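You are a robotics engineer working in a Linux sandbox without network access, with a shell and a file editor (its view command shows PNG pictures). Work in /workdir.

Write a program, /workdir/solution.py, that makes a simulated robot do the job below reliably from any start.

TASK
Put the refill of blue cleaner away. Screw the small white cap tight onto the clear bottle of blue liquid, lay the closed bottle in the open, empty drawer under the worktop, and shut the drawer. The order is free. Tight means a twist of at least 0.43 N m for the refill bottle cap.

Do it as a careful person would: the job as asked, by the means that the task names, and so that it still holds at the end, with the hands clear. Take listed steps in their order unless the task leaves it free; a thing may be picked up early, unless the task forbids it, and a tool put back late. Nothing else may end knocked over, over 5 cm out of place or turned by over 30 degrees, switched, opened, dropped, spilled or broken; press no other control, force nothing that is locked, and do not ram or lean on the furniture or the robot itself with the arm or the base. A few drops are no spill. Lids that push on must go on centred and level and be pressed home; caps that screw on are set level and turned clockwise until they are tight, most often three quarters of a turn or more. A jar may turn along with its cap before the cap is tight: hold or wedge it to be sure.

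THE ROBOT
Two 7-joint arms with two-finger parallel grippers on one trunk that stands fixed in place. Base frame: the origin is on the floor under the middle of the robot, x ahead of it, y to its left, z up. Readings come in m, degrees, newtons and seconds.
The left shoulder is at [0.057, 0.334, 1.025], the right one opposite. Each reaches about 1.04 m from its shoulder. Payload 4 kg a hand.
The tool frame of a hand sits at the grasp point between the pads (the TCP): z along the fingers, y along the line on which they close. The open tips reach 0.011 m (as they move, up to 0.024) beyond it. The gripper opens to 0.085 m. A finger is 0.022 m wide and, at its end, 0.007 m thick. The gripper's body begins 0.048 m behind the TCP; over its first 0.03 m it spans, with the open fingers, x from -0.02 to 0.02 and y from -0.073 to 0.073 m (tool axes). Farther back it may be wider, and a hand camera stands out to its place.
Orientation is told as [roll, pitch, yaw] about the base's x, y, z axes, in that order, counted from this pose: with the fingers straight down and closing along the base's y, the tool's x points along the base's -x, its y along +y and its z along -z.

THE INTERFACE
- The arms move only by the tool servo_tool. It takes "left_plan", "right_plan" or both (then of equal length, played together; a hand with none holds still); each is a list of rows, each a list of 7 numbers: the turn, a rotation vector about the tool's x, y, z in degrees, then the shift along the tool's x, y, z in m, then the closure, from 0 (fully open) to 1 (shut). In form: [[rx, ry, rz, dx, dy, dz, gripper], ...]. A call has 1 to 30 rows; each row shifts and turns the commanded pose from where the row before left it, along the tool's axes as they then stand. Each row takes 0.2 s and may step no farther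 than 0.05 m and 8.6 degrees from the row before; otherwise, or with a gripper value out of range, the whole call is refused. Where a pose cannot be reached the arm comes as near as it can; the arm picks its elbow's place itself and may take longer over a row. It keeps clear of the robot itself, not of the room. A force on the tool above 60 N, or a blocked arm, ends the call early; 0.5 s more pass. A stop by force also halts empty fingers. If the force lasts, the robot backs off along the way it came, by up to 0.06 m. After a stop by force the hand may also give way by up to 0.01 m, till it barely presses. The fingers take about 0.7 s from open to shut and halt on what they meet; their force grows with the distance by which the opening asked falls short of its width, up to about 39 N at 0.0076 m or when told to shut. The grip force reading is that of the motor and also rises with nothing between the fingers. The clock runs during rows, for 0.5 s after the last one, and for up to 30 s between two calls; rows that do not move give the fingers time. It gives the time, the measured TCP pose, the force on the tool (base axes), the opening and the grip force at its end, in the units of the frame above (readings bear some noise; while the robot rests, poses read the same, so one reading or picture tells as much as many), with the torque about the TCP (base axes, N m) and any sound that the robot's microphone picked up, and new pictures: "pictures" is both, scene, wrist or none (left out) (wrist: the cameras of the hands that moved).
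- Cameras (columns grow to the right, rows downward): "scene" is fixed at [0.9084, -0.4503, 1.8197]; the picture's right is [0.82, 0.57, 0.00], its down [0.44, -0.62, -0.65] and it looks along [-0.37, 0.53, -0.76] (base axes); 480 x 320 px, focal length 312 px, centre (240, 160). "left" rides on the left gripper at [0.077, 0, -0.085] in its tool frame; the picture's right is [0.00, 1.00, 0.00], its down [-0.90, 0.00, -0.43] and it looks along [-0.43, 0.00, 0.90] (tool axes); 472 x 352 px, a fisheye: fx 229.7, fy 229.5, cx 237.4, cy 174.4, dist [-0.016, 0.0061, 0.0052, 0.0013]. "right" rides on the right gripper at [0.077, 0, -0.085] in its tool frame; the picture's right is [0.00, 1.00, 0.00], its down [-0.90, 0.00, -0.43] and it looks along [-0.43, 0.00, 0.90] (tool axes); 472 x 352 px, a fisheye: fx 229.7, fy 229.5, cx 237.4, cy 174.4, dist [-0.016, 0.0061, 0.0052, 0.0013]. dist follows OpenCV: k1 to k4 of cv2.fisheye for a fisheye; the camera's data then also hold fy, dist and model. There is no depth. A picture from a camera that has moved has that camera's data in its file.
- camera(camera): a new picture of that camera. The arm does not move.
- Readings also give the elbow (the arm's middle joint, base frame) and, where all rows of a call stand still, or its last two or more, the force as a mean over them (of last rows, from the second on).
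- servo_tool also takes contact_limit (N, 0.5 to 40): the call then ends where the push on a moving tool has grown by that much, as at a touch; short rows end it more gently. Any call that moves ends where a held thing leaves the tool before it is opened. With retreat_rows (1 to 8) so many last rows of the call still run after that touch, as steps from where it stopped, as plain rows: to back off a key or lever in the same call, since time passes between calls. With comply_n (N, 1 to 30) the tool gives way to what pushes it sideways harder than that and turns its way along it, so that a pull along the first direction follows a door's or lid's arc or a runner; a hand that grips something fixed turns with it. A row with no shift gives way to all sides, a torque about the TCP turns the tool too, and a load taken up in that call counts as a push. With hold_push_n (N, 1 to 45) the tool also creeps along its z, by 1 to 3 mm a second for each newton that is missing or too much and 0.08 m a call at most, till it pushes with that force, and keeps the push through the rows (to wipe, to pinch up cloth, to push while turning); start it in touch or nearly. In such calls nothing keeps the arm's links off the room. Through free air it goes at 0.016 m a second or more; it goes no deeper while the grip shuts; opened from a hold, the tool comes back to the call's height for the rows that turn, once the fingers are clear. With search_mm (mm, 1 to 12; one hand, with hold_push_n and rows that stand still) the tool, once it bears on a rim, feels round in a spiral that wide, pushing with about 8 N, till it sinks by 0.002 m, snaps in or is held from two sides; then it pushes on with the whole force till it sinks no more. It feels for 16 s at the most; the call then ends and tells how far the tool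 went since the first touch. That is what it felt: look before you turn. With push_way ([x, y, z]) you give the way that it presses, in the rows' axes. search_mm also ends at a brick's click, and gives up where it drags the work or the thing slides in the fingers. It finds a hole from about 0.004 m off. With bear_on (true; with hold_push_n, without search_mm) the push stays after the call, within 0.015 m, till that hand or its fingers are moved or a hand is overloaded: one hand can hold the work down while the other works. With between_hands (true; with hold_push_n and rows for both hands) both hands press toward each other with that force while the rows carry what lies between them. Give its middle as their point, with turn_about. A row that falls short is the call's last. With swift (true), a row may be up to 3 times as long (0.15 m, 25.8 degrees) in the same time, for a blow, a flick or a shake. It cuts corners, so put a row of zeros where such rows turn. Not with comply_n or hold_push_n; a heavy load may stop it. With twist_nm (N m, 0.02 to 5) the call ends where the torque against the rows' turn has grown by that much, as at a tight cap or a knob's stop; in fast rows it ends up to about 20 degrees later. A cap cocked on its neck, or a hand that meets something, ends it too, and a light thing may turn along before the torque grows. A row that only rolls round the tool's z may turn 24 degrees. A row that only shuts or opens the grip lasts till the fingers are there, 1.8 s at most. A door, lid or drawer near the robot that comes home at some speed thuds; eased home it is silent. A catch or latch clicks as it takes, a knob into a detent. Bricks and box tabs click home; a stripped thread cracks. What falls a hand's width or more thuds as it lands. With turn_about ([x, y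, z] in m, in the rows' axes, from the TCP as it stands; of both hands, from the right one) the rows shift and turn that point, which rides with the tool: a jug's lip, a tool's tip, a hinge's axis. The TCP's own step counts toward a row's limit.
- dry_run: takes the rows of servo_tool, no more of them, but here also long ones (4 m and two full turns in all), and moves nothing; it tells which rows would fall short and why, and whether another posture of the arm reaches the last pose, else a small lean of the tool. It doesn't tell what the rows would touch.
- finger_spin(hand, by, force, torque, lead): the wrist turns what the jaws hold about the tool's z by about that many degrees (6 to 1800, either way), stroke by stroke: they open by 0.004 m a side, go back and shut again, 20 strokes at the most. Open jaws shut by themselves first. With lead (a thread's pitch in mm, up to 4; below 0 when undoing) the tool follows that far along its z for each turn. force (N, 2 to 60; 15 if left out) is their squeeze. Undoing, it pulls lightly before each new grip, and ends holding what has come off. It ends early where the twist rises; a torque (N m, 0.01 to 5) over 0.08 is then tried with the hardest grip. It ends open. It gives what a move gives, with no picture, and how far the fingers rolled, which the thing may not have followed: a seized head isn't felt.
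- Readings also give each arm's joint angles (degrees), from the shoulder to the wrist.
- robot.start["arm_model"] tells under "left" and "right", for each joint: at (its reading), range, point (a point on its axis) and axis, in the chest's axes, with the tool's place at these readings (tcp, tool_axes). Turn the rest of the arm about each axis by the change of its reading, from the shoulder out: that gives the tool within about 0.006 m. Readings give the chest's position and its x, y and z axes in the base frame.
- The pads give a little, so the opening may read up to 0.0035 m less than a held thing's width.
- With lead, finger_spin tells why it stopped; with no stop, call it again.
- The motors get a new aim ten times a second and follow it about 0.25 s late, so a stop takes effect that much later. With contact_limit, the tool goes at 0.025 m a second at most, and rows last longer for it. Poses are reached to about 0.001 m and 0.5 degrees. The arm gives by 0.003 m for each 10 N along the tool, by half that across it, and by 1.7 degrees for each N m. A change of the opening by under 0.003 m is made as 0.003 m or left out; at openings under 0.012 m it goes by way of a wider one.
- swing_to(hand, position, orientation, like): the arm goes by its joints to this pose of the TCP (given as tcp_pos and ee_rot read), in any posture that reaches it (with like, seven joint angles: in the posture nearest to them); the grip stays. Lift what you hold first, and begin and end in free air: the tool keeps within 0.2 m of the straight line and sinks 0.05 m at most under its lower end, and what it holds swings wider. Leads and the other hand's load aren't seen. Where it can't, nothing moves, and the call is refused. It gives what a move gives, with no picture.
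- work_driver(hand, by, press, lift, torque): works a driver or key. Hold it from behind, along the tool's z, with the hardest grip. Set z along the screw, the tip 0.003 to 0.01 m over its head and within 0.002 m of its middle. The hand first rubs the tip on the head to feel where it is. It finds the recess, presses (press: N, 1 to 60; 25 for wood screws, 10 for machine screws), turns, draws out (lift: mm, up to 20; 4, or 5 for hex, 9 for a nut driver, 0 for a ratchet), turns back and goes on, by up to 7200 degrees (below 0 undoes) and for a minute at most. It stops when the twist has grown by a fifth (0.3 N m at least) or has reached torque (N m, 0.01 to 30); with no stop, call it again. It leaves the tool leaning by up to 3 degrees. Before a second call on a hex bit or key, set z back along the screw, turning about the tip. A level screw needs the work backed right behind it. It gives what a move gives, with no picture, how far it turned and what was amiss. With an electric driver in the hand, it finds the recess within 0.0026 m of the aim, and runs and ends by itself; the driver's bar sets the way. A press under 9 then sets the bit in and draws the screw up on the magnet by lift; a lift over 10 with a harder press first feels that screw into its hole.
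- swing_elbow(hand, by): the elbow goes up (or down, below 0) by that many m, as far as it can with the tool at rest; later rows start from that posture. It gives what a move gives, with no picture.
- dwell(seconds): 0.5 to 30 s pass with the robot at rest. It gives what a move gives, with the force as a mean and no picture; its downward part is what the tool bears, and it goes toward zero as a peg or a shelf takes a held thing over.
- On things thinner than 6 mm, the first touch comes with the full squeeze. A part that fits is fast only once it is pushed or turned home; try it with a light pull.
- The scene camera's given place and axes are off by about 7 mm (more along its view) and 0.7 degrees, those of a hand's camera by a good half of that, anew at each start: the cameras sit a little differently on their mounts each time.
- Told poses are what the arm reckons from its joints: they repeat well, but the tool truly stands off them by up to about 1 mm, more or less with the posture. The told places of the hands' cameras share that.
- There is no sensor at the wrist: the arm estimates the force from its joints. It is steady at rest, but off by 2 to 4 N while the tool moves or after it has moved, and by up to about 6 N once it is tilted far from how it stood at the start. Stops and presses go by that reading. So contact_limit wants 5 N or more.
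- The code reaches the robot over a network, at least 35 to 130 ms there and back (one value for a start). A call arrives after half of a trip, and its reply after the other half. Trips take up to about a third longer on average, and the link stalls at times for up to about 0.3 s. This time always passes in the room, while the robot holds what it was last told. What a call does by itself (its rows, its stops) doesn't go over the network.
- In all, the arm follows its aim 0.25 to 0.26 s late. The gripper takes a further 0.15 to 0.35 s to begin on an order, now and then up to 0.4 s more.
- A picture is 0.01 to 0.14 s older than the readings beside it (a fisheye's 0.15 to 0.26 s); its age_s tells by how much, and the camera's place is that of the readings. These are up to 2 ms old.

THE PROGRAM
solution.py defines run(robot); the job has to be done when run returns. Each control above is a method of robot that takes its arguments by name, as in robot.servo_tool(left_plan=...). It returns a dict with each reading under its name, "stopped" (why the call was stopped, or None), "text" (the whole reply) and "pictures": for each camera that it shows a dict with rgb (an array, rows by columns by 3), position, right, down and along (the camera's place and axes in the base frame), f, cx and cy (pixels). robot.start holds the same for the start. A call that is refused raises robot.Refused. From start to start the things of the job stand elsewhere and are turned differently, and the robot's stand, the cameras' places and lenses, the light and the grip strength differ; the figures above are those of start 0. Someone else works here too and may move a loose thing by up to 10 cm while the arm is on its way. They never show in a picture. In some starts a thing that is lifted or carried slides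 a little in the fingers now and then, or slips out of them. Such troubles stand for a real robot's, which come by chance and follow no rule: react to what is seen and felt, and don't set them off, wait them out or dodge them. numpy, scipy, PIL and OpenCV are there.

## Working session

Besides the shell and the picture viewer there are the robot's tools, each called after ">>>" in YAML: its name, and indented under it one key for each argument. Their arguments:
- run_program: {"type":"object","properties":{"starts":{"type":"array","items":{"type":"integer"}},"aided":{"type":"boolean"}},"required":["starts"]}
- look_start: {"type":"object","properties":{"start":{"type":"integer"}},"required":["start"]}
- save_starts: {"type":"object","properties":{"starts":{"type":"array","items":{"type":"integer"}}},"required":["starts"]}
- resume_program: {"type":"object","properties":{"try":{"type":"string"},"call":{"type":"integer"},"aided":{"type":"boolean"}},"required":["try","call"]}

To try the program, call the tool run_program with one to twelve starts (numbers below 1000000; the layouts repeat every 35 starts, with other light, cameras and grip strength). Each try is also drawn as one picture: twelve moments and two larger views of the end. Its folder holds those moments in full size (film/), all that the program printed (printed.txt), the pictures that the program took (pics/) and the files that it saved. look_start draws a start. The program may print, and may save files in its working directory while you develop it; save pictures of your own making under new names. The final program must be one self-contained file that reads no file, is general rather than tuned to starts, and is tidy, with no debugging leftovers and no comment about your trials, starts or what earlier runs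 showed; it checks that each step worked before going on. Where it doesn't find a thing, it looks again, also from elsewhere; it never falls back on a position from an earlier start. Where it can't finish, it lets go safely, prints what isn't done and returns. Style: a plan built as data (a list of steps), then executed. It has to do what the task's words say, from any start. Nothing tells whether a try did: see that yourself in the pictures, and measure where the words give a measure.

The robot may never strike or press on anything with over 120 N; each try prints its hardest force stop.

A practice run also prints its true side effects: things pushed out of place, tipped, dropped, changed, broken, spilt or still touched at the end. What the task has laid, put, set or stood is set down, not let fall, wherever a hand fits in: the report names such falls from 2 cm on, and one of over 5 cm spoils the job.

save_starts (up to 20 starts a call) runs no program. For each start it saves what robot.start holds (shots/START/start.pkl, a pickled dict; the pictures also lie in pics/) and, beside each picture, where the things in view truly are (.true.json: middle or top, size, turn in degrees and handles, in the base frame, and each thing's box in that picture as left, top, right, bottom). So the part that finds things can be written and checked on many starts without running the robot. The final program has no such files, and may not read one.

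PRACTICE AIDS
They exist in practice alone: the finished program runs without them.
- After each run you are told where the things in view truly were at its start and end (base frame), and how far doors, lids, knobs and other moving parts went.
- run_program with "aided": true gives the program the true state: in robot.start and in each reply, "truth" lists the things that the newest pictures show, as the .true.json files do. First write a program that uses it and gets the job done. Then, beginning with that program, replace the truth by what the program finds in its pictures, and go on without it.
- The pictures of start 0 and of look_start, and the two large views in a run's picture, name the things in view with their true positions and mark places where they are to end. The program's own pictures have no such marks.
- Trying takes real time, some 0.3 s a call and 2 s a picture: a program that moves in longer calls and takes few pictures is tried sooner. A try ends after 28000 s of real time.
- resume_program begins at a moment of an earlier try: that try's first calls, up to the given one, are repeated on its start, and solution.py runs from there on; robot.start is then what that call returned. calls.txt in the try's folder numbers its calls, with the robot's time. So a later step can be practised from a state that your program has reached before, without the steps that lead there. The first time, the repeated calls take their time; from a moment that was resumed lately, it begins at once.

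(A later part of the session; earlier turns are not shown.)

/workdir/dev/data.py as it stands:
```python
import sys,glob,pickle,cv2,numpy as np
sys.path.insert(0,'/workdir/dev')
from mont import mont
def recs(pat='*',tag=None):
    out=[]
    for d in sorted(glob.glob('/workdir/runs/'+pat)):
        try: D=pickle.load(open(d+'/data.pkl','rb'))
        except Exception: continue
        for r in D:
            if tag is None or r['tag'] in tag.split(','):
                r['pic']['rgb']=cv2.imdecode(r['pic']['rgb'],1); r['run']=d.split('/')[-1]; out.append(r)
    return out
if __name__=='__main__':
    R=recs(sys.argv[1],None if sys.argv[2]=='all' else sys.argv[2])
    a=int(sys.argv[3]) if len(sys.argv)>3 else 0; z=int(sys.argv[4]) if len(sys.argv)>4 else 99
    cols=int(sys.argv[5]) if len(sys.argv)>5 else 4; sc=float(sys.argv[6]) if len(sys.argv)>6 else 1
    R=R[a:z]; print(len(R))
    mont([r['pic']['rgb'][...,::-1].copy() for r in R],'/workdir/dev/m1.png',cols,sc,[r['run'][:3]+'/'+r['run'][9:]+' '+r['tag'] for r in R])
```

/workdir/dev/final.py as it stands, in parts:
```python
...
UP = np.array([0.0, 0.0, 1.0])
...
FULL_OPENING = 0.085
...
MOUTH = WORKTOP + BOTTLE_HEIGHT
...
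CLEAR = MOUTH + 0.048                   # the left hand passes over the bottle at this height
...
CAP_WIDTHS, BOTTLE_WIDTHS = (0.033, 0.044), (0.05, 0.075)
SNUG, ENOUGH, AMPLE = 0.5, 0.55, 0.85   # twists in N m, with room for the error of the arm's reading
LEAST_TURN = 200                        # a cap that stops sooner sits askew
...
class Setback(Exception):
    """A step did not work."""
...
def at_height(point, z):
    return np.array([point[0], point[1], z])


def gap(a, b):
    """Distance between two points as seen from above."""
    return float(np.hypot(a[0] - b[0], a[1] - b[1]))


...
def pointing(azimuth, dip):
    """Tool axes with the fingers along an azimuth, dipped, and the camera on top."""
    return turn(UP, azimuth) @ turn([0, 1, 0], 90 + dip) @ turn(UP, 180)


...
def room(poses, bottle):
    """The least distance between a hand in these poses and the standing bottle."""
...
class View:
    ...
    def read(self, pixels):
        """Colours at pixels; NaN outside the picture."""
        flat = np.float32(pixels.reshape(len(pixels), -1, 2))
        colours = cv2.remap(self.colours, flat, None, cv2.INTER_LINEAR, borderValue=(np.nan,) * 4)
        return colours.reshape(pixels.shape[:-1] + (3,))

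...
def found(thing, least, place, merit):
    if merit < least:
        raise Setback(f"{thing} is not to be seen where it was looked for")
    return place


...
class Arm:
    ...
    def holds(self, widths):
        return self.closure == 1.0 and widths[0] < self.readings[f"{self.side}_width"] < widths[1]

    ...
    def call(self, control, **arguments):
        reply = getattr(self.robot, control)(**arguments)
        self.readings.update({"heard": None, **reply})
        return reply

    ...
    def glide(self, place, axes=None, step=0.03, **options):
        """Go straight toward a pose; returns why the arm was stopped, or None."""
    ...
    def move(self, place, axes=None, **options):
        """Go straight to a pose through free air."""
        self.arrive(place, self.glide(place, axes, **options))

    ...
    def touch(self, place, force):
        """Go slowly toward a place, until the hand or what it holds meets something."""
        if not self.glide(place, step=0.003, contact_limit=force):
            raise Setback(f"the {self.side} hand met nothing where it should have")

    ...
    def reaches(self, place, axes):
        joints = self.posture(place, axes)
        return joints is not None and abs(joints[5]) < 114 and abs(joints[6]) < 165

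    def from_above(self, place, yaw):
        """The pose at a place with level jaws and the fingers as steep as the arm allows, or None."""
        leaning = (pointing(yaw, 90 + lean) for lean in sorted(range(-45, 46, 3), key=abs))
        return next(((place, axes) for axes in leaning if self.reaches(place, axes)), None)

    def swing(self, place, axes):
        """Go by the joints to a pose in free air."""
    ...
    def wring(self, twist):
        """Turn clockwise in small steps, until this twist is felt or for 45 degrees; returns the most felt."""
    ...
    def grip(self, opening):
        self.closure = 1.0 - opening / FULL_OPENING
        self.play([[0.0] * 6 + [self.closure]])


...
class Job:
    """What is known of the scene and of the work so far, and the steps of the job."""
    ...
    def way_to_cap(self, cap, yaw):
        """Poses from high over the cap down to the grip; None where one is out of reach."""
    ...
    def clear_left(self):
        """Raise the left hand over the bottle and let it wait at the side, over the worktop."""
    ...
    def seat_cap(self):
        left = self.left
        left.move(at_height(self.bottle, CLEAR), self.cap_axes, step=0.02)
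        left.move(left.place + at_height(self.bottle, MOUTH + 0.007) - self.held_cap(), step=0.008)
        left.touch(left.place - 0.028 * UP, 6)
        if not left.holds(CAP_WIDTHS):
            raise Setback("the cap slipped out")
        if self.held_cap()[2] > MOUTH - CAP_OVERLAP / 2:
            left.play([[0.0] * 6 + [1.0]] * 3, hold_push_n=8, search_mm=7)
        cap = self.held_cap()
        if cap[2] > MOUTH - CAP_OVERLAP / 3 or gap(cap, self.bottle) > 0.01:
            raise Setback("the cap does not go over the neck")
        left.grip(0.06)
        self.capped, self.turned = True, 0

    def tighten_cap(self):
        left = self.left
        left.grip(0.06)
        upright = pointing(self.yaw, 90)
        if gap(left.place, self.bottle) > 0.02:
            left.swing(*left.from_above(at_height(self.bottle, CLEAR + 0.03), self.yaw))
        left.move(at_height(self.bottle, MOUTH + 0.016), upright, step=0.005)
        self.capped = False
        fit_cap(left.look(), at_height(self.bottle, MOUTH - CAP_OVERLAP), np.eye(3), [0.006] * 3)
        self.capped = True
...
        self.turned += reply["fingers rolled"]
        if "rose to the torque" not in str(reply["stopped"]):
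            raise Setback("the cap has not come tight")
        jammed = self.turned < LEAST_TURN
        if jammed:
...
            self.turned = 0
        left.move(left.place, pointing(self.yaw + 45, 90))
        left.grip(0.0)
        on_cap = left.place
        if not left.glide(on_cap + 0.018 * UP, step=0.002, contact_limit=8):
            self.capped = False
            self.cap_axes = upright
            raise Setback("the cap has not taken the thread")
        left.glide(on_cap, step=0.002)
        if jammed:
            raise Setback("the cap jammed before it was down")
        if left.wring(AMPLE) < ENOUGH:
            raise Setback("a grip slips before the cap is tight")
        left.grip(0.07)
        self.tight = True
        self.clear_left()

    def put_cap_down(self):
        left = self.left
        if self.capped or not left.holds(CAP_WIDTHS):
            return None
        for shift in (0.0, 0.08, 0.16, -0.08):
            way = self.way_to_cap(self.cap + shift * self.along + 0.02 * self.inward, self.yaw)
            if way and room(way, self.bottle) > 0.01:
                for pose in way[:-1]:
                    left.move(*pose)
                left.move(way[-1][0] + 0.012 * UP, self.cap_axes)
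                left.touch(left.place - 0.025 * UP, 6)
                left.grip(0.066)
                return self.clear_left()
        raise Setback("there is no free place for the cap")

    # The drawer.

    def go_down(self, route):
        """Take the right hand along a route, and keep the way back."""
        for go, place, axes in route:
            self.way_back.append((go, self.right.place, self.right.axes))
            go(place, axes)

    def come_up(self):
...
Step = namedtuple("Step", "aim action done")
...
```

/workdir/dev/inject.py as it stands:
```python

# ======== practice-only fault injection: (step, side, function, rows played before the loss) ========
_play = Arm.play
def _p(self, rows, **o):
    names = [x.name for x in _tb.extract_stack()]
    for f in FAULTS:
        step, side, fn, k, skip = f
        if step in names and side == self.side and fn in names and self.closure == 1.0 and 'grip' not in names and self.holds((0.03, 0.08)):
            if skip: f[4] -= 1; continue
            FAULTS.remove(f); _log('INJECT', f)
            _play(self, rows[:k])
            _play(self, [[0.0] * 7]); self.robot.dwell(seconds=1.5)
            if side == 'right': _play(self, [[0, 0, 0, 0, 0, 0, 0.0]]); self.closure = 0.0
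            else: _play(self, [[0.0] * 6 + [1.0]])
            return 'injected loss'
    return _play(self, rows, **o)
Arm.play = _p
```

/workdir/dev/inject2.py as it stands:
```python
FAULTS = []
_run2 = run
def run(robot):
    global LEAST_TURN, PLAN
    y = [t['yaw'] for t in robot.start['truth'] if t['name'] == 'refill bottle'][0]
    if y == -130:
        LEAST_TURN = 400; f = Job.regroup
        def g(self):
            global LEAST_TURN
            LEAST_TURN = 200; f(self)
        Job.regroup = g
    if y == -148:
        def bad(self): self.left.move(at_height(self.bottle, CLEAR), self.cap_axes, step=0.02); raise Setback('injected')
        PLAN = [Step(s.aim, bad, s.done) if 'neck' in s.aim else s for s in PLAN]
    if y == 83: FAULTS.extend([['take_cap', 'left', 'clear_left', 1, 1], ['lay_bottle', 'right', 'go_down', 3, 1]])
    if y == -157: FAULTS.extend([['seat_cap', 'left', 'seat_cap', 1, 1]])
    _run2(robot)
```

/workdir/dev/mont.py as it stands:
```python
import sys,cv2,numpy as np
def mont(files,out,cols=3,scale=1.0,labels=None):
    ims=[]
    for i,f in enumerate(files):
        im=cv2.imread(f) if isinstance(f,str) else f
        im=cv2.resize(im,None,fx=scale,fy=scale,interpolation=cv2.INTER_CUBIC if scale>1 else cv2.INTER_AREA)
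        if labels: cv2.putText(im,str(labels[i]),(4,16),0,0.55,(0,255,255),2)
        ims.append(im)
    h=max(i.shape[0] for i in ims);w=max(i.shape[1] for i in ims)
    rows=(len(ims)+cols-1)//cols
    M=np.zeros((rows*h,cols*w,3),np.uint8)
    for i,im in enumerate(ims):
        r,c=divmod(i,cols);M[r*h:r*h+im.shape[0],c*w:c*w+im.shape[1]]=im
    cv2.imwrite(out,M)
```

View /workdir/dev/m1.png

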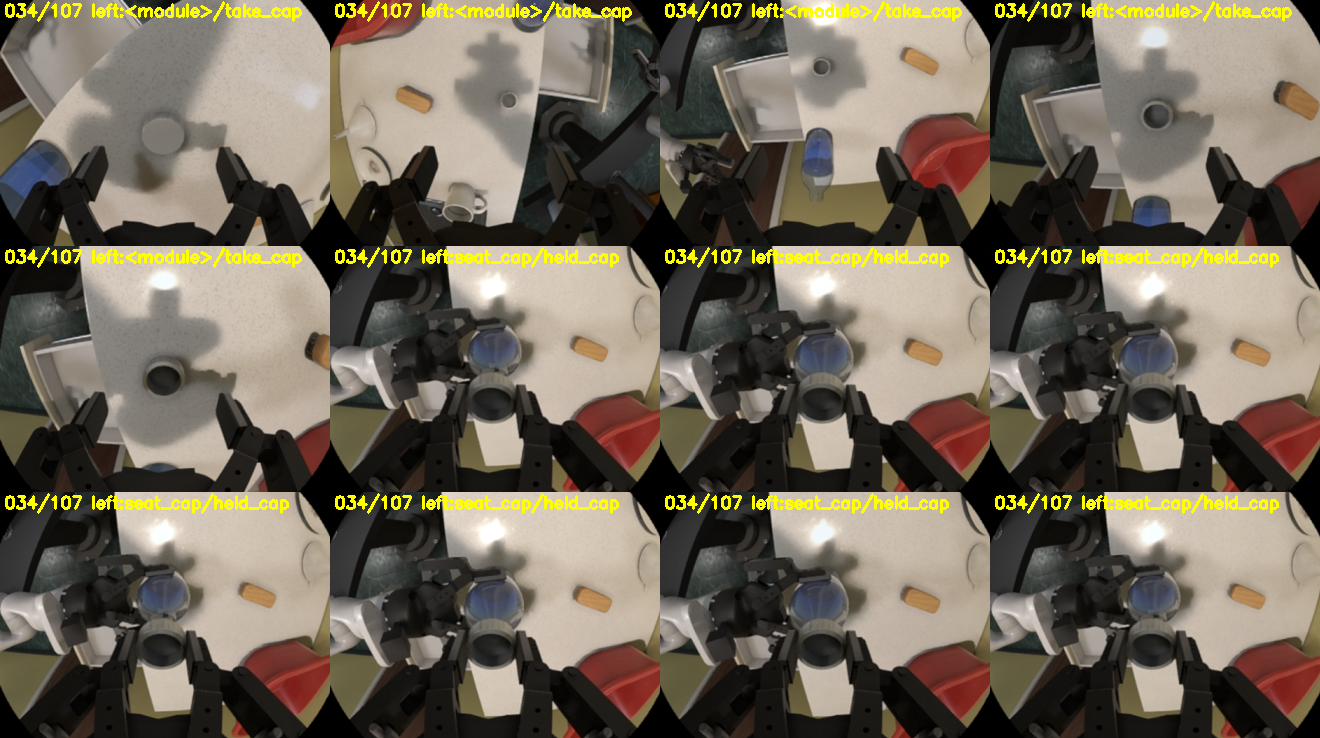

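```bash
cd /workdir; python - <<'E'
s=open('dev/final.py').read()
old=s[s.index("    def tighten_cap"):s.index("    # The drawer.")]
new='''    def tighten_cap(self):
        """Spin the cap down, try it with a light pull, and wring it tight."""
        left = self.left
        left.grip(0.06)
        self.cap_axes = pointing(self.yaw, 90)
        if gap(left.place, self.bottle) > 0.02:
            left.swing(*left.from_above(at_height(self.bottle, CLEAR + 0.03), self.yaw))
        left.move(at_height(self.bottle, MOUTH + 0.016), self.cap_axes, step=0.005)
        left.grip(0.0)
        self.capped = left.holds(CAP_WIDTHS)
        if not self.capped:
            raise Setback("the cap is not on the neck")
        left.grip(0.06)
        reply = left.call("finger_spin", hand="left", by=720, force=20, torque=SNUG, lead=3)
        self.turned += reply["fingers rolled"]
        if "rose to the torque" not in str(reply["stopped"]):
            raise Setback("the cap has not come tight")
        if self.turned < LEAST_TURN:
            self.undo_cap()
            raise Setback("the cap jammed before it was down")
        left.move(left.place, pointing(self.yaw + 45, 90))
        left.grip(0.0)
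        on_cap = left.place
        if not left.glide(on_cap + 0.018 * UP, step=0.002, contact_limit=8):
            self.capped = False
            raise Setback("the cap has not taken the thread")
        left.glide(on_cap, step=0.002)
        if left.wring(AMPLE) < ENOUGH:
            raise Setback("a grip slips before the cap is tight")
        left.grip(0.07)
        self.tight = True
        self.clear_left()

    def undo_cap(self):
        """Unscrew the cap, lift the hand and unwind its wrist."""
        left = self.left
        reply = left.call("finger_spin", hand="left", by=-720, force=20, torque=2 * AMPLE, lead=-3)
        self.capped, self.turned = "come off" not in str(reply["stopped"]), 0
        left.grip(0.06 if self.capped else 0.0)
        left.move(at_height(left.place, CLEAR))
        left.swing(left.place, self.cap_axes)

    def put_cap_down(self):
        """Set a loose cap down as near as can be to where it was found."""
        left = self.left
        if self.capped or not left.holds(CAP_WIDTHS):
            return
        for shift in sorted(np.arange(-0.1, 0.2, 0.02), key=abs):
            way = self.way_to_cap(self.cap + shift * self.along + 0.02 * self.inward, self.yaw)
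            if way and room(way, self.bottle) > 0.01 and left.reaches(way[-1][0] + 0.012 * UP, self.cap_axes):
                break
        else:
            raise Setback("there is no free place for the cap")
        for pose in way[:-1]:
            left.move(*pose)
        left.move(way[-1][0] + 0.012 * UP, self.cap_axes)
        left.touch(left.place - 0.025 * UP, 6)
        left.grip(0.066)
        self.clear_left()

'''
s=s.replace(old,new)
s=s.replace('''        if self.capped or not left.holds(CAP_WIDTHS):
            left.grip(FULL_OPENING)
''','''        if left.closure == 1.0 and not left.holds(CAP_WIDTHS) and gap(left.place, self.bottle) < 0.02:
            self.capped = True          # it may have dropped onto the neck; the fingers will tell
        if self.capped or not left.holds(CAP_WIDTHS):
            left.grip(FULL_OPENING)
''')
s=s.replace('''        if not self.capped:
            raise Setback("the cap is not on the neck")
        left.grip(0.06)
''','''        left.grip(0.06)
        if not self.capped:
            raise Setback("the cap is not on the neck")
''')
open('dev/final.py','w').write(s)
s=open('dev/inject2.py').read()
s=s.replace("if y == 83: FAULTS.extend([['take_cap', 'left', 'clear_left', 1, 1], ['lay_bottle', 'right', 'go_down', 3, 1]])","if y == 83: FAULTS.extend([['lay_bottle', 'right', 'go_down', 3, 1]])")
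s=s.replace("    _run2(robot)","""    if y == -1:
        def once(self):
            if not self.attempt and not FAULTS:
                FAULTS.append(['none'] * 5); self.put_cap_down(); self.capped = True
            else: Job.seat_cap(self)
        PLAN = [Step(s.aim, once, s.done) if 'neck' in s.aim else s for s in PLAN]
    _run2(robot)""")
open('dev/inject2.py','w').write(s)
E
cat dev/final.py dev/shim.py dev/inject.py dev/inject2.py > solution.py
```

```text
(no output)
```

>>> run_program:
  starts: [119,140,142,148,110]
  aided: true

```text
start 119: the program ran to its end; ended at 353 s after 152 calls; force stops 0; side effects: none; picture: runs/035_start119/film.png
truly, at the start (base frame, m): refill bottle middle [0.738, 0.032, 1.006], turned -130.0 degrees; second sink unit drawer inside top [0.669, -0.116, 0.622], turned -45.0 degrees; second sink unit drawer middle [0.623, -0.162, 0.643], slid to 0.4 (shut 0.0, open 0.475); tea mug middle [0.501, 0.387, 0.957], turned -125.0 degrees; refill bottle cap middle [0.653, 0.201, 0.918], turned 45.0 degrees
truly, at the end (base frame, m): refill bottle middle [0.885, 0.118, 0.658], turned -46.0 degrees; second sink unit drawer middle [0.906, 0.121, 0.643], slid to -0.0 (shut 0.0, open 0.475); tea mug middle [0.501, 0.387, 0.957], turned -125.0 degrees; soap pump middle [0.578, 0.551, 1.045], slid to -0.0 (shut 0.0, open 0.013); nail brush middle [0.758, 0.376, 0.927], turned 25.0 degrees
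truly, parts that move: second sink unit drawer slides from 0 (shut) to 475 (open) mm: 400 at the start, -0 to 400 on the way, -0 at the end; soap pump slides from 0 (shut) to 13 (open) mm: -0 at the start, -0 to -0 on the way, -0 at the end; top sink unit drawer slides from 0 (shut) to 475 (open) mm: 0 at the start, 0 to 0 on the way, 0 at the end; third sink unit drawer slides from 0 (shut) to 475 (open) mm: 0 at the start, 0 to 0 on the way, 0 at the end
Could not screw the cap tight: the cap jammed before it was down.
The bottle is capped and lies in the shut drawer.

start 140: the program ran to its end; ended at 227 s after 154 calls; force stops 0; side effects: none; picture: runs/035_start140/film.png
truly, at the start (base frame, m): refill bottle middle [0.766, 0.187, 1.006], turned -148.0 degrees; second sink unit drawer inside top [0.669, -0.116, 0.622], turned -45.0 degrees; second sink unit drawer middle [0.623, -0.162, 0.643], slid to 0.4 (shut 0.0, open 0.475); refill bottle cap middle [0.595, 0.211, 0.918], turned 45.0 degrees; tea mug middle [0.501, 0.387, 0.957], turned -125.0 degrees
truly, at the end (base frame, m): refill bottle middle [0.604, 0.193, 1.006], turned -136.0 degrees; second sink unit drawer inside top [0.669, -0.116, 0.622], turned -45.0 degrees; second sink unit drawer middle [0.623, -0.162, 0.643], slid to 0.4 (shut 0.0, open 0.475); tea mug middle [0.501, 0.387, 0.957], turned -125.0 degrees; soap pump middle [0.578, 0.551, 1.045], slid to -0.0 (shut 0.0, open 0.013); refill bottle cap middle [0.539, 0.294, 0.918], turned 49.0 degrees; nail brush middle [0.7, 0.386, 0.927], turned 25.0 degrees
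truly, parts that move: second sink unit drawer slides from 0 (shut) to 475 (open) mm: 400 at the start, 400 to 400 on the way, 400 at the end; soap pump slides from 0 (shut) to 13 (open) mm: -0 at the start, -0 to -0 on the way, -0 at the end; top sink unit drawer slides from 0 (shut) to 475 (open) mm: 0 at the start, 0 to 0 on the way, 0 at the end
Could not set the cap on the neck: injected.
Could not set the cap on the neck: injected.
Could not set the cap on the neck: injected.
Could not set the cap on the neck: injected.
Could not set the cap on the neck: injected.
Could not set the cap on the neck: injected.
Not done: pick up the cap; hold the bottle; set the cap on the neck; screw the cap tight; lay the bottle in the drawer; shut the drawer.

start 142: the program ran to its end; ended at 229 s after 111 calls; force stops 0; side effects: none; picture: runs/035_start142/film.png
truly, at the start (base frame, m): refill bottle middle [0.761, 0.047, 1.006], turned 83.0 degrees; second sink unit drawer inside top [0.669, -0.045, 0.622], turned -45.0 degrees; second sink unit drawer middle [0.623, -0.091, 0.643], slid to 0.4 (shut 0.0, open 0.475); tea mug middle [0.501, 0.458, 0.957], turned -125.0 degrees; refill bottle cap middle [0.682, 0.194, 0.918], turned 45.0 degrees
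truly, at the end (base frame, m): refill bottle middle [0.961, 0.104, 0.658], turned -65.0 degrees; second sink unit drawer middle [0.906, 0.191, 0.643], slid to -0.0 (shut 0.0, open 0.475); tea mug middle [0.501, 0.458, 0.957], turned -125.0 degrees; soap pump middle [0.578, 0.621, 1.045], slid to -0.0 (shut 0.0, open 0.013); nail brush middle [0.787, 0.37, 0.927], turned 25.0 degrees
truly, parts that move: second sink unit drawer slides from 0 (shut) to 475 (open) mm: 400 at the start, -0 to 400.8 on the way, -0 at the end; top sink unit drawer slides from 0 (shut) to 475 (open) mm: 0 at the start, 0 to 0 on the way, 0 at the end; soap pump slides from 0 (shut) to 13 (open) mm: -0 at the start, -0 to -0 on the way, -0 at the end
Could not lay the bottle in the drawer: the right hand did not get there (injected loss).
The bottle is capped and lies in the shut drawer.

start 148: the program ran to its end; ended at 263 s after 125 calls; force stops 0; side effects: none; picture: runs/035_start148/film.png
truly, at the start (base frame, m): refill bottle middle [0.813, -0.031, 1.006], turned -157.0 degrees; second sink unit drawer inside top [0.669, -0.116, 0.622], turned -45.0 degrees; second sink unit drawer middle [0.623, -0.162, 0.643], slid to 0.4 (shut 0.0, open 0.475); refill bottle cap middle [0.596, 0.143, 0.918], turned 45.0 degrees; tea mug middle [0.501, 0.387, 0.957], turned -125.0 degrees
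truly, at the end (base frame, m): refill bottle middle [0.889, 0.113, 0.658], turned -46.0 degrees; second sink unit drawer middle [0.906, 0.121, 0.643], slid to -0.0 (shut 0.0, open 0.475); tea mug middle [0.501, 0.387, 0.957], turned -125.0 degrees; soap pump middle [0.578, 0.551, 1.045], slid to -0.0 (shut 0.0, open 0.013); nail brush middle [0.701, 0.319, 0.927], turned 25.0 degrees
truly, parts that move: second sink unit drawer slides from 0 (shut) to 475 (open) mm: 400 at the start, -0 to 400 on the way, -0 at the end; soap pump slides from 0 (shut) to 13 (open) mm: -0 at the start, -0 to -0 on the way, -0 at the end; top sink unit drawer slides from 0 (shut) to 475 (open) mm: 0 at the start, 0 to 0 on the way, 0 at the end; third sink unit drawer slides from 0 (shut) to 475 (open) mm: 0 at the start, 0 to 0 on the way, 0 at the end
Could not set the cap on the neck: the left hand did not get there (injected loss).
The bottle is capped and lies in the shut drawer.

start 110: the program ran to its end; ended at 500 s after 281 calls; force stops 0; side effects: refill bottle broken; picture: runs/035_start110/film.png
truly, at the start (base frame, m): refill bottle middle [0.757, 0.068, 1.006], turned -1.0 degrees; second sink unit drawer inside top [0.669, -0.116, 0.622], turned -45.0 degrees; second sink unit drawer middle [0.623, -0.162, 0.643], slid to 0.4 (shut 0.0, open 0.475); tea mug middle [0.501, 0.387, 0.957], turned -125.0 degrees; refill bottle cap middle [0.672, 0.134, 0.918], turned 45.0 degrees
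truly, at the end (base frame, m): refill bottle middle [0.593, 0.187, 1.006], turned 23.0 degrees; second sink unit drawer inside top [0.669, -0.116, 0.622], turned -45.0 degrees; second sink unit drawer middle [0.623, -0.162, 0.643], slid to 0.4 (shut 0.0, open 0.475); tea mug middle [0.501, 0.387, 0.957], turned -125.0 degrees; soap pump middle [0.578, 0.551, 1.045], slid to -0.0 (shut 0.0, open 0.013); refill bottle cap middle [0.714, 0.149, 0.918], turned 45.0 degrees; nail brush middle [0.776, 0.31, 0.927], turned 25.0 degrees
truly, parts that move: second sink unit drawer slides from 0 (shut) to 475 (open) mm: 400 at the start, 400 to 400 on the way, 400 at the end; soap pump slides from 0 (shut) to 13 (open) mm: -0 at the start, -0 to -0 on the way, -0 at the end; top sink unit drawer slides from 0 (shut) to 475 (open) mm: 0 at the start, 0 to 0 on the way, 0 at the end
Could not screw the cap tight: the cap is not on the neck.
Could not set the cap on the neck: the cap does not go over the neck.
Could not set the cap on the neck: the cap does not go over the neck.
Could not set the cap on the neck: the cap does not go over the neck.
Could not set the cap on the neck: the cap does not go over the neck.
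Could not set the cap on the neck: the cap does not go over the neck.
Could not hold the bottle: the check after it failed.
Could not set the cap on the neck: the cap does not go over the neck.
Not done: pick up the cap; hold the bottle; set the cap on the neck; screw the cap tight; lay the bottle in the drawer; shut the drawer.
```

```bash
cd /workdir; sed -n '/== tighten_cap/,$p' runs/035_start110/details.txt | cut -c1-200 | grep -v "find_bottle" | head -100; grep -n heard runs/035_start110/details.txt | cut -c1-250; python dev/data.py '035_start110' 'left:seat_cap/held_cap' 0 12 4 0.7
```

```text
== tighten_cap attempt 0
  #62 103s servo left  [480.0, 330.0, 1220.0] w 60.9 F [-0.0, 0.0, -1.0] Tz 0.04 g 0.0 j7 0.4 
  #63 112s swing left  [601.0, 192.0, 1179.0] w 60.9 F [1.0, -0.0, -0.0] Tz -0.02 g 0.0 j7 164.0 
  #64 115s servo left  [600.0, 193.0, 1118.0] w 60.9 F [0.0, 0.0, 0.0] Tz -0.01 g 0.0 j7 164.6 
  #65 117s servo left  [600.0, 193.0, 1118.0] w 21.3 F [0.0, 2.0, 0.0] Tz -0.01 g 34.7 j7 164.6 {'heard': 'crack'}
  #66 119s servo left  [600.0, 192.0, 1118.0] w 60.0 F [2.0, -0.0, -1.0] Tz -0.04 g 0.1 j7 164.4 
SETBACK tighten_cap Setback('the cap is not on the neck')
== regroup attempt 0
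  #67 120s servo left  [600.0, 192.0, 1118.0] w 84.9 F [2.0, -1.0, -1.0] Tz -0.04 g 0.1 j7 164.5 
  #68 122s servo left  [600.0, 193.0, 1150.0] w 84.9 F [1.0, -0.0, -0.0] Tz -0.13 g 0.0 j7 164.2 
  #69 131s swing left  [480.0, 330.0, 1220.0] w 84.9 F [-0.0, -0.0, -0.0] Tz -0.04 g 0.1 j7 1.0 
  #70 132s servo right {'contact_limit': 6} [600.0, 193.0, 1018.0] w 55.5 F [-0.0, -3.0, 1.0] Tz 0.55 g 31.4 j7 7.0 {'stopped': "stopped in row 4 (right hand): the force on the tool changed by as much
  #71 134s servo right  [600.0, 193.0, 1018.0] w 85.2 F [-0.0, -3.0, 0.0] Tz 0.54 g 0.1 j7 7.0 
  #72 135s servo right  [500.0, 95.0, 1017.0] w 85.2 F [-1.0, -3.0, -0.0] Tz 0.27 g 0.0 j7 6.8 
  #73 138s servo right  [578.0, -23.0, 1034.0] w 85.2 F [0.0, -4.0, -0.0] Tz 0.6 g 0.0 j7 3.7 
  #74 139s servo right  [623.0, -156.0, 1050.0] w 85.2 F [-1.0, -2.0, 0.0] Tz 0.45 g 0.1 j7 0.3 
== take_cap attempt 0
  #75 141s swing left  [530.0, 158.0, 1220.0] w 84.9 F [-0.0, -1.0, -0.0] Tz 0.11 g 0.0 j7 0.1 
  #79 143s servo right  [624.0, -157.0, 1050.0] w 85.2 F [-0.0, -3.0, -0.0] Tz 0.53 g 0.0 j7 0.3 
  #81 144s servo right  [623.0, -155.0, 1050.0] w 85.2 F [0.0, -2.0, -0.0] Tz 0.39 g 0.1 j7 0.6 
FOUND take_cap/spot_cap merit 1.23 [717.0, 118.0, 910.0] err [-1.0, 3.7, 0.0] tilt 0
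  #82 153s swing left  [717.0, 118.0, 1180.0] w 84.9 F [-1.0, 0.0, -0.0] Tz -0.11 g 0.1 j7 139.2 
FOUND take_cap/find_cap merit 0.58 [713.0, 118.0, 910.0] err [-4.0, 0.9, 0.0] tilt 0
  #86 155s servo left  [713.0, 118.0, 1021.0] w 84.9 F [-0.0, 1.0, 0.0] Tz -0.08 g 0.1 j7 139.5 
FOUND take_cap/find_cap merit 0.52 [714.0, 118.0, 910.0] err [-2.9, 1.3, 0.0] tilt 0
  #90 157s servo left  [714.0, 119.0, 970.0] w 84.9 F [-0.0, -1.0, 0.0] Tz 0.02 g 0.0 j7 139.5 
FOUND take_cap/find_cap merit 0.27 [715.0, 120.0, 910.0] err [-1.2, 0.8, 0.0] tilt 0
  #94 159s servo left  [714.0, 119.0, 970.0] w 66.0 F [-0.0, -1.0, 0.0] Tz 0.03 g 0.1 j7 139.5 
  #95 161s servo left {'contact_limit': 8} [715.0, 120.0, 934.0] w 66.0 F [-0.0, -0.0, 0.0] Tz 0.01 g 0.0 j7 139.9 
  #96 163s servo left  [715.0, 120.0, 934.0] w 38.4 F [-0.0, -0.0, 0.0] Tz 0.02 g 34.3 j7 139.9 
  #97 165s servo left  [716.0, 120.0, 1150.0] w 38.4 F [0.0, 0.0, -0.0] Tz -0.02 g 34.8 j7 138.4 
  #98 168s servo left  [479.0, 308.0, 1180.0] w 38.4 F [0.0, -0.0, -0.0] Tz -0.03 g 34.4 j7 155.7 
== hold_bottle attempt 0
  #101 170s servo right  [581.0, -21.0, 1033.0] w 85.2 F [-1.0, -3.0, 1.0] Tz 0.49 g 0.0 j7 4.1 
  #102 171s servo right  [505.0, 102.0, 1017.0] w 85.2 F [0.0, -2.0, 0.0] Tz 0.36 g 0.0 j7 7.6 
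FOUND grasp_bottle/fit_bottle merit 0.63 [618.0, 212.0, 910.0] err [23.9, -0.2, 0.0] tilt 0
  #104 173s servo right  [560.0, 156.0, 1016.0] w 85.2 F [-1.0, -3.0, -0.0] Tz 0.4 g 0.1 j7 7.0 
FOUND grasp_bottle/fit_bottle merit 0.65 [611.0, 204.0, 910.0] err [13.2, 0.7, 0.0] tilt 0
  #106 174s servo right  [567.0, 162.0, 1017.0] w 85.2 F [-1.0, -3.0, -0.0] Tz 0.33 g 0.0 j7 7.1 
  #107 176s servo right  [612.0, 205.0, 1018.0] w 85.2 F [-2.0, -5.0, 2.0] Tz 0.55 g 0.1 j7 7.1 
  #108 178s servo right  [612.0, 205.0, 1019.0] w 55.2 F [0.0, -4.0, 4.0] Tz 0.68 g 33.4 j7 6.6 
  #109 180s servo left  [612.0, 205.0, 1149.0] w 38.4 F [-0.0, 0.0, -1.0] Tz 0.03 g 34.7 j7 145.2 
FOUND held_cap/fit_cap merit 0.65 [613.0, 205.0, 1124.0] err [0.6, 1.0, -1.0] tilt 0
  #111 181s servo left  [611.0, 205.0, 1135.0] w 38.4 F [1.0, -0.0, -2.0] Tz -0.05 g 34.6 j7 144.9 
  #112 183s servo left {'contact_limit': 6} [611.0, 206.0, 1126.0] w 38.4 F [1.0, -1.0, -1.0] Tz 0.06 g 34.6 j7 144.7 {'stopped': "stopped in row 6 (left hand): the force on the tool changed by as muc
FOUND held_cap/fit_cap merit 0.68 [612.0, 205.0, 1102.0] err [0.0, 1.1, -0.4] tilt 0
  #114 201s servo left {'search_mm': 7} [617.0, 208.0, 1126.0] w 38.4 F [-1.0, 2.0, 8.0] Tz -0.17 g 34.4 j7 145.0 
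FOUND held_cap/fit_cap merit 0.69 [618.0, 209.0, 1101.0] err [0.3, 0.8, -0.7] tilt 0
== regroup attempt 0
  #116 202s servo left  [618.0, 207.0, 1143.0] w 38.4 F [2.0, 0.0, -2.0] Tz -0.06 g 34.3 j7 145.7 
  #117 204s servo left  [480.0, 308.0, 1183.0] w 38.4 F [1.0, -1.0, -0.0] Tz -0.1 g 34.2 j7 154.7 
  #118 205s servo right {'contact_limit': 6} [612.0, 205.0, 1019.0] w 55.2 F [0.0, -4.0, -0.0] Tz 0.52 g 33.4 j7 6.7 {'stopped': "stopped in row 4 (right hand): the force on the tool changed by as muc
  #119 206s servo right  [612.0, 205.0, 1019.0] w 85.2 F [0.0, -3.0, -1.0] Tz 0.53 g 0.1 j7 6.7 
  #120 208s servo right  [512.0, 108.0, 1017.0] w 85.2 F [1.0, -3.0, 0.0] Tz 0.59 g 0.1 j7 7.2 
  #121 211s servo right  [584.0, -19.0, 1033.0] w 85.2 F [1.0, -2.0, 0.0] Tz 0.46 g 0.0 j7 3.8 
  #122 212s servo right  [624.0, -156.0, 1049.0] w 85.2 F [-1.0, -3.0, 0.0] Tz 0.53 g 0.0 j7 0.5 
== hold_bottle attempt 0
  #125 215s servo right  [583.0, -19.0, 1034.0] w 85.2 F [0.0, -3.0, -0.0] Tz 0.56 g 0.0 j7 4.4 
  #126 216s servo right  [508.0, 107.0, 1016.0] w 85.2 F [-0.0, -4.0, -1.0] Tz 0.52 g 0.0 j7 8.0 
FOUND grasp_bottle/fit_bottle merit 0.61 [611.0, 203.0, 910.0] err [8.3, 0.9, 0.0] tilt 0
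  #128 218s servo right  [553.0, 147.0, 1018.0] w 85.2 F [-0.0, -2.0, 1.0] Tz 0.37 g 0.1 j7 7.7 
FOUND grasp_bottle/fit_bottle merit 0.59 [616.0, 210.0, 910.0] err [17.5, 0.1, 0.0] tilt 0
  #130 219s servo right  [572.0, 168.0, 1016.0] w 85.2 F [-1.0, -3.0, 0.0] Tz 0.38 g 0.0 j7 7.7 
  #131 221s servo right  [618.0, 212.0, 1018.0] w 85.2 F [-0.0, -3.0, 0.0] Tz 0.33 g 0.1 j7 7.8 
  #132 223s servo right  [619.0, 211.0, 1019.0] w 54.3 F [0.0, -3.0, 1.0] Tz 0.49 g 34.5 j7 7.9 
  #133 226s servo left  [619.0, 211.0, 1150.0] w 38.4 F [0.0, 0.0, -1.0] Tz -0.15 g 34.6 j7 146.0 
FOUND held_cap/fit_cap merit 0.66 [620.0, 211.0, 1125.0] err [0.1, 1.0, -1.4] tilt 0
  #135 227s servo left  [618.0, 212.0, 1135.0] w 38.4 F [0.0, -0.0, -1.0] Tz -0.09 g 34.8 j7 145.5 
  #136 228s servo left {'contact_limit': 6} [618.0, 211.0, 1126.0] w 38.4 F [2.0, 2.0, 1.0] Tz 0.01 g 34.2 j7 145.3 {'stopped': "stopped in row 5 (left hand): the force on the tool changed by as much 
FOUND held_cap/fit_cap merit 0.67 [619.0, 212.0, 1102.0] err [0.4, 1.1, -0.2] tilt 0
  #138 246s servo left {'search_mm': 7} [623.0, 216.0, 1126.0] w 38.4 F [-2.0, 2.0, 8.0] Tz -0.13 g 34.5 j7 145.8 
FOUND held_cap/fit_cap merit 0.66 [624.0, 215.0, 1101.0] err [0.3, 1.0, -0.9] tilt 0
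== regroup attempt 1
  #140 247s servo left  [625.0, 215.0, 1144.0] w 38.4 F [-1.0, -0.0, -0.0] Tz 0.0 g 34.9 j7 146.3 
  #141 249s servo left  [479.0, 307.0, 1182.0] w 38.4 F [-0.0, 1.0, 2.0] Tz 0.0 g 35.1 j7 153.4 
  #142 250s servo right {'contact_limit': 6} [619.0, 211.0, 1019.0] w 54.3 F [-1.0, -3.0, 0.0] Tz 0.32 g 33.8 j7 7.9 {'stopped': "stopped in row 4 (right hand): the force on the tool changed by as muc
  #143 252s servo right  [619.0, 211.0, 1019.0] w 84.9 F [-0.0, -3.0, -0.0] Tz 0.32 g 0.0 j7 7.9 
  #144 254s servo right  [518.0, 114.0, 1017.0] w 84.9 F [-0.0, -2.0, -1.0] Tz 0.37 g 0.1 j7 8.1 
  #145 256s servo right  [588.0, -17.0, 1034.0] w 84.9 F [-0.0, -2.0, 1.0] Tz 0.38 g 0.0 j7 4.6 
  #146 257s servo right  [624.0, -156.0, 1050.0] w 84.9 F [-0.0, -3.0, 1.0] Tz 0.68 g 0.1 j7 1.3 
== hold_bottle attempt 0
  #149 259s servo right  [586.0, -15.0, 1032.0] w 84.9 F [-1.0, -2.0, -1.0] Tz 0.23 g 0.0 j7 5.0 
  #150 262s servo right  [516.0, 113.0, 1018.0] w 84.9 F [-0.0, -3.0, -1.0] Tz 0.27 g 0.0 j7 8.4 
FOUND grasp_bottle/fit_bottle merit 0.66 [628.0, 221.0, 910.0] err [24.0, -0.1, 0.0] tilt 0
  #152 264s servo right  [570.0, 165.0, 1017.0] w 84.9 F [0.0, -2.0, 1.0] Tz 0.37 g 0.0 j7 8.5 
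FOUND grasp_bottle/fit_bottle merit 0.60 [620.0, 214.0, 910.0] err [13.2, -0.7, 0.0] tilt 0
  #154 265s servo right  [577.0, 172.0, 1017.0] w 84.9 F [-1.0, -2.0, 0.0] Tz 0.23 g 0.2 j7 8.8 
  #155 267s servo right  [621.0, 215.0, 1017.0] w 84.9 F [-1.0, -3.0, 1.0] Tz 0.33 g 0.0 j7 9.0 
  #156 269s servo right  [621.0, 216.0, 1017.0] w 54.0 F [0.0, -2.0, 1.0] Tz 0.58 g 34.7 j7 8.9 
  #157 272s servo left  [622.0, 215.0, 1149.0] w 38.4 F [0.0, 1.0, -2.0] Tz -0.17 g 35.0 j7 145.9 
FOUND held_cap/fit_cap merit 0.65 [622.0, 215.0, 1125.0] err [-0.2, 0.8, -0.6] tilt 0
  #159 273s servo left  [620.0, 216.0, 1134.0] w 38.4 F [1.0, -1.0, -1.0] Tz 0.0 g 34.6 j7 145.3 
  #160 275s servo left {'contact_limit': 6} [620.0, 216.0, 1126.0] w 38.4 F [-2.0, -0.0, 1.0] Tz -0.08 g 34.8 j7 145.1 {'stopped': "stopped in row 5 (left hand): the force on the tool changed by as mu
FOUND held_cap/fit_cap merit 0.66 [621.0, 215.0, 1101.0] err [0.5, 1.5, -0.7] tilt 0
  #162 292s servo left {'search_mm': 7} [617.0, 221.0, 1126.0] w 38.4 F [-1.0, -2.0, 9.0] Tz -0.16 g 34.3 j7 145.4 
FOUND held_cap/fit_cap merit 0.66 [618.0, 221.0, 1100.0] err [0.5, 1.0, -1.7] tilt 1
== regroup attempt 2
  #164 294s servo left  [619.0, 223.0, 1145.0] w 38.4 F [1.0, 0.0, -1.0] Tz -0.08 g 34.4 j7 145.9 
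  #165 295s servo left  [479.0, 308.0, 1179.0] w 38.4 F [-1.0, 0.0, -0.0] Tz 0.11 g 34.9 j7 153.3 
  #166 297s servo right {'contact_limit': 6} [621.0, 216.0, 1017.0] w 54.0 F [-1.0, -3.0, -1.0] Tz 0.4 g 33.7 j7 8.9 {'stopped': "stopped in row 4 (right hand): the force on the tool changed by as muc
64:  #65 117s servo left  [600.0, 193.0, 1118.0] w 21.3 F [0.0, 2.0, 0.0] Tz -0.01 g 34.7 j7 164.6 {'heard': 'crack'}
12
```

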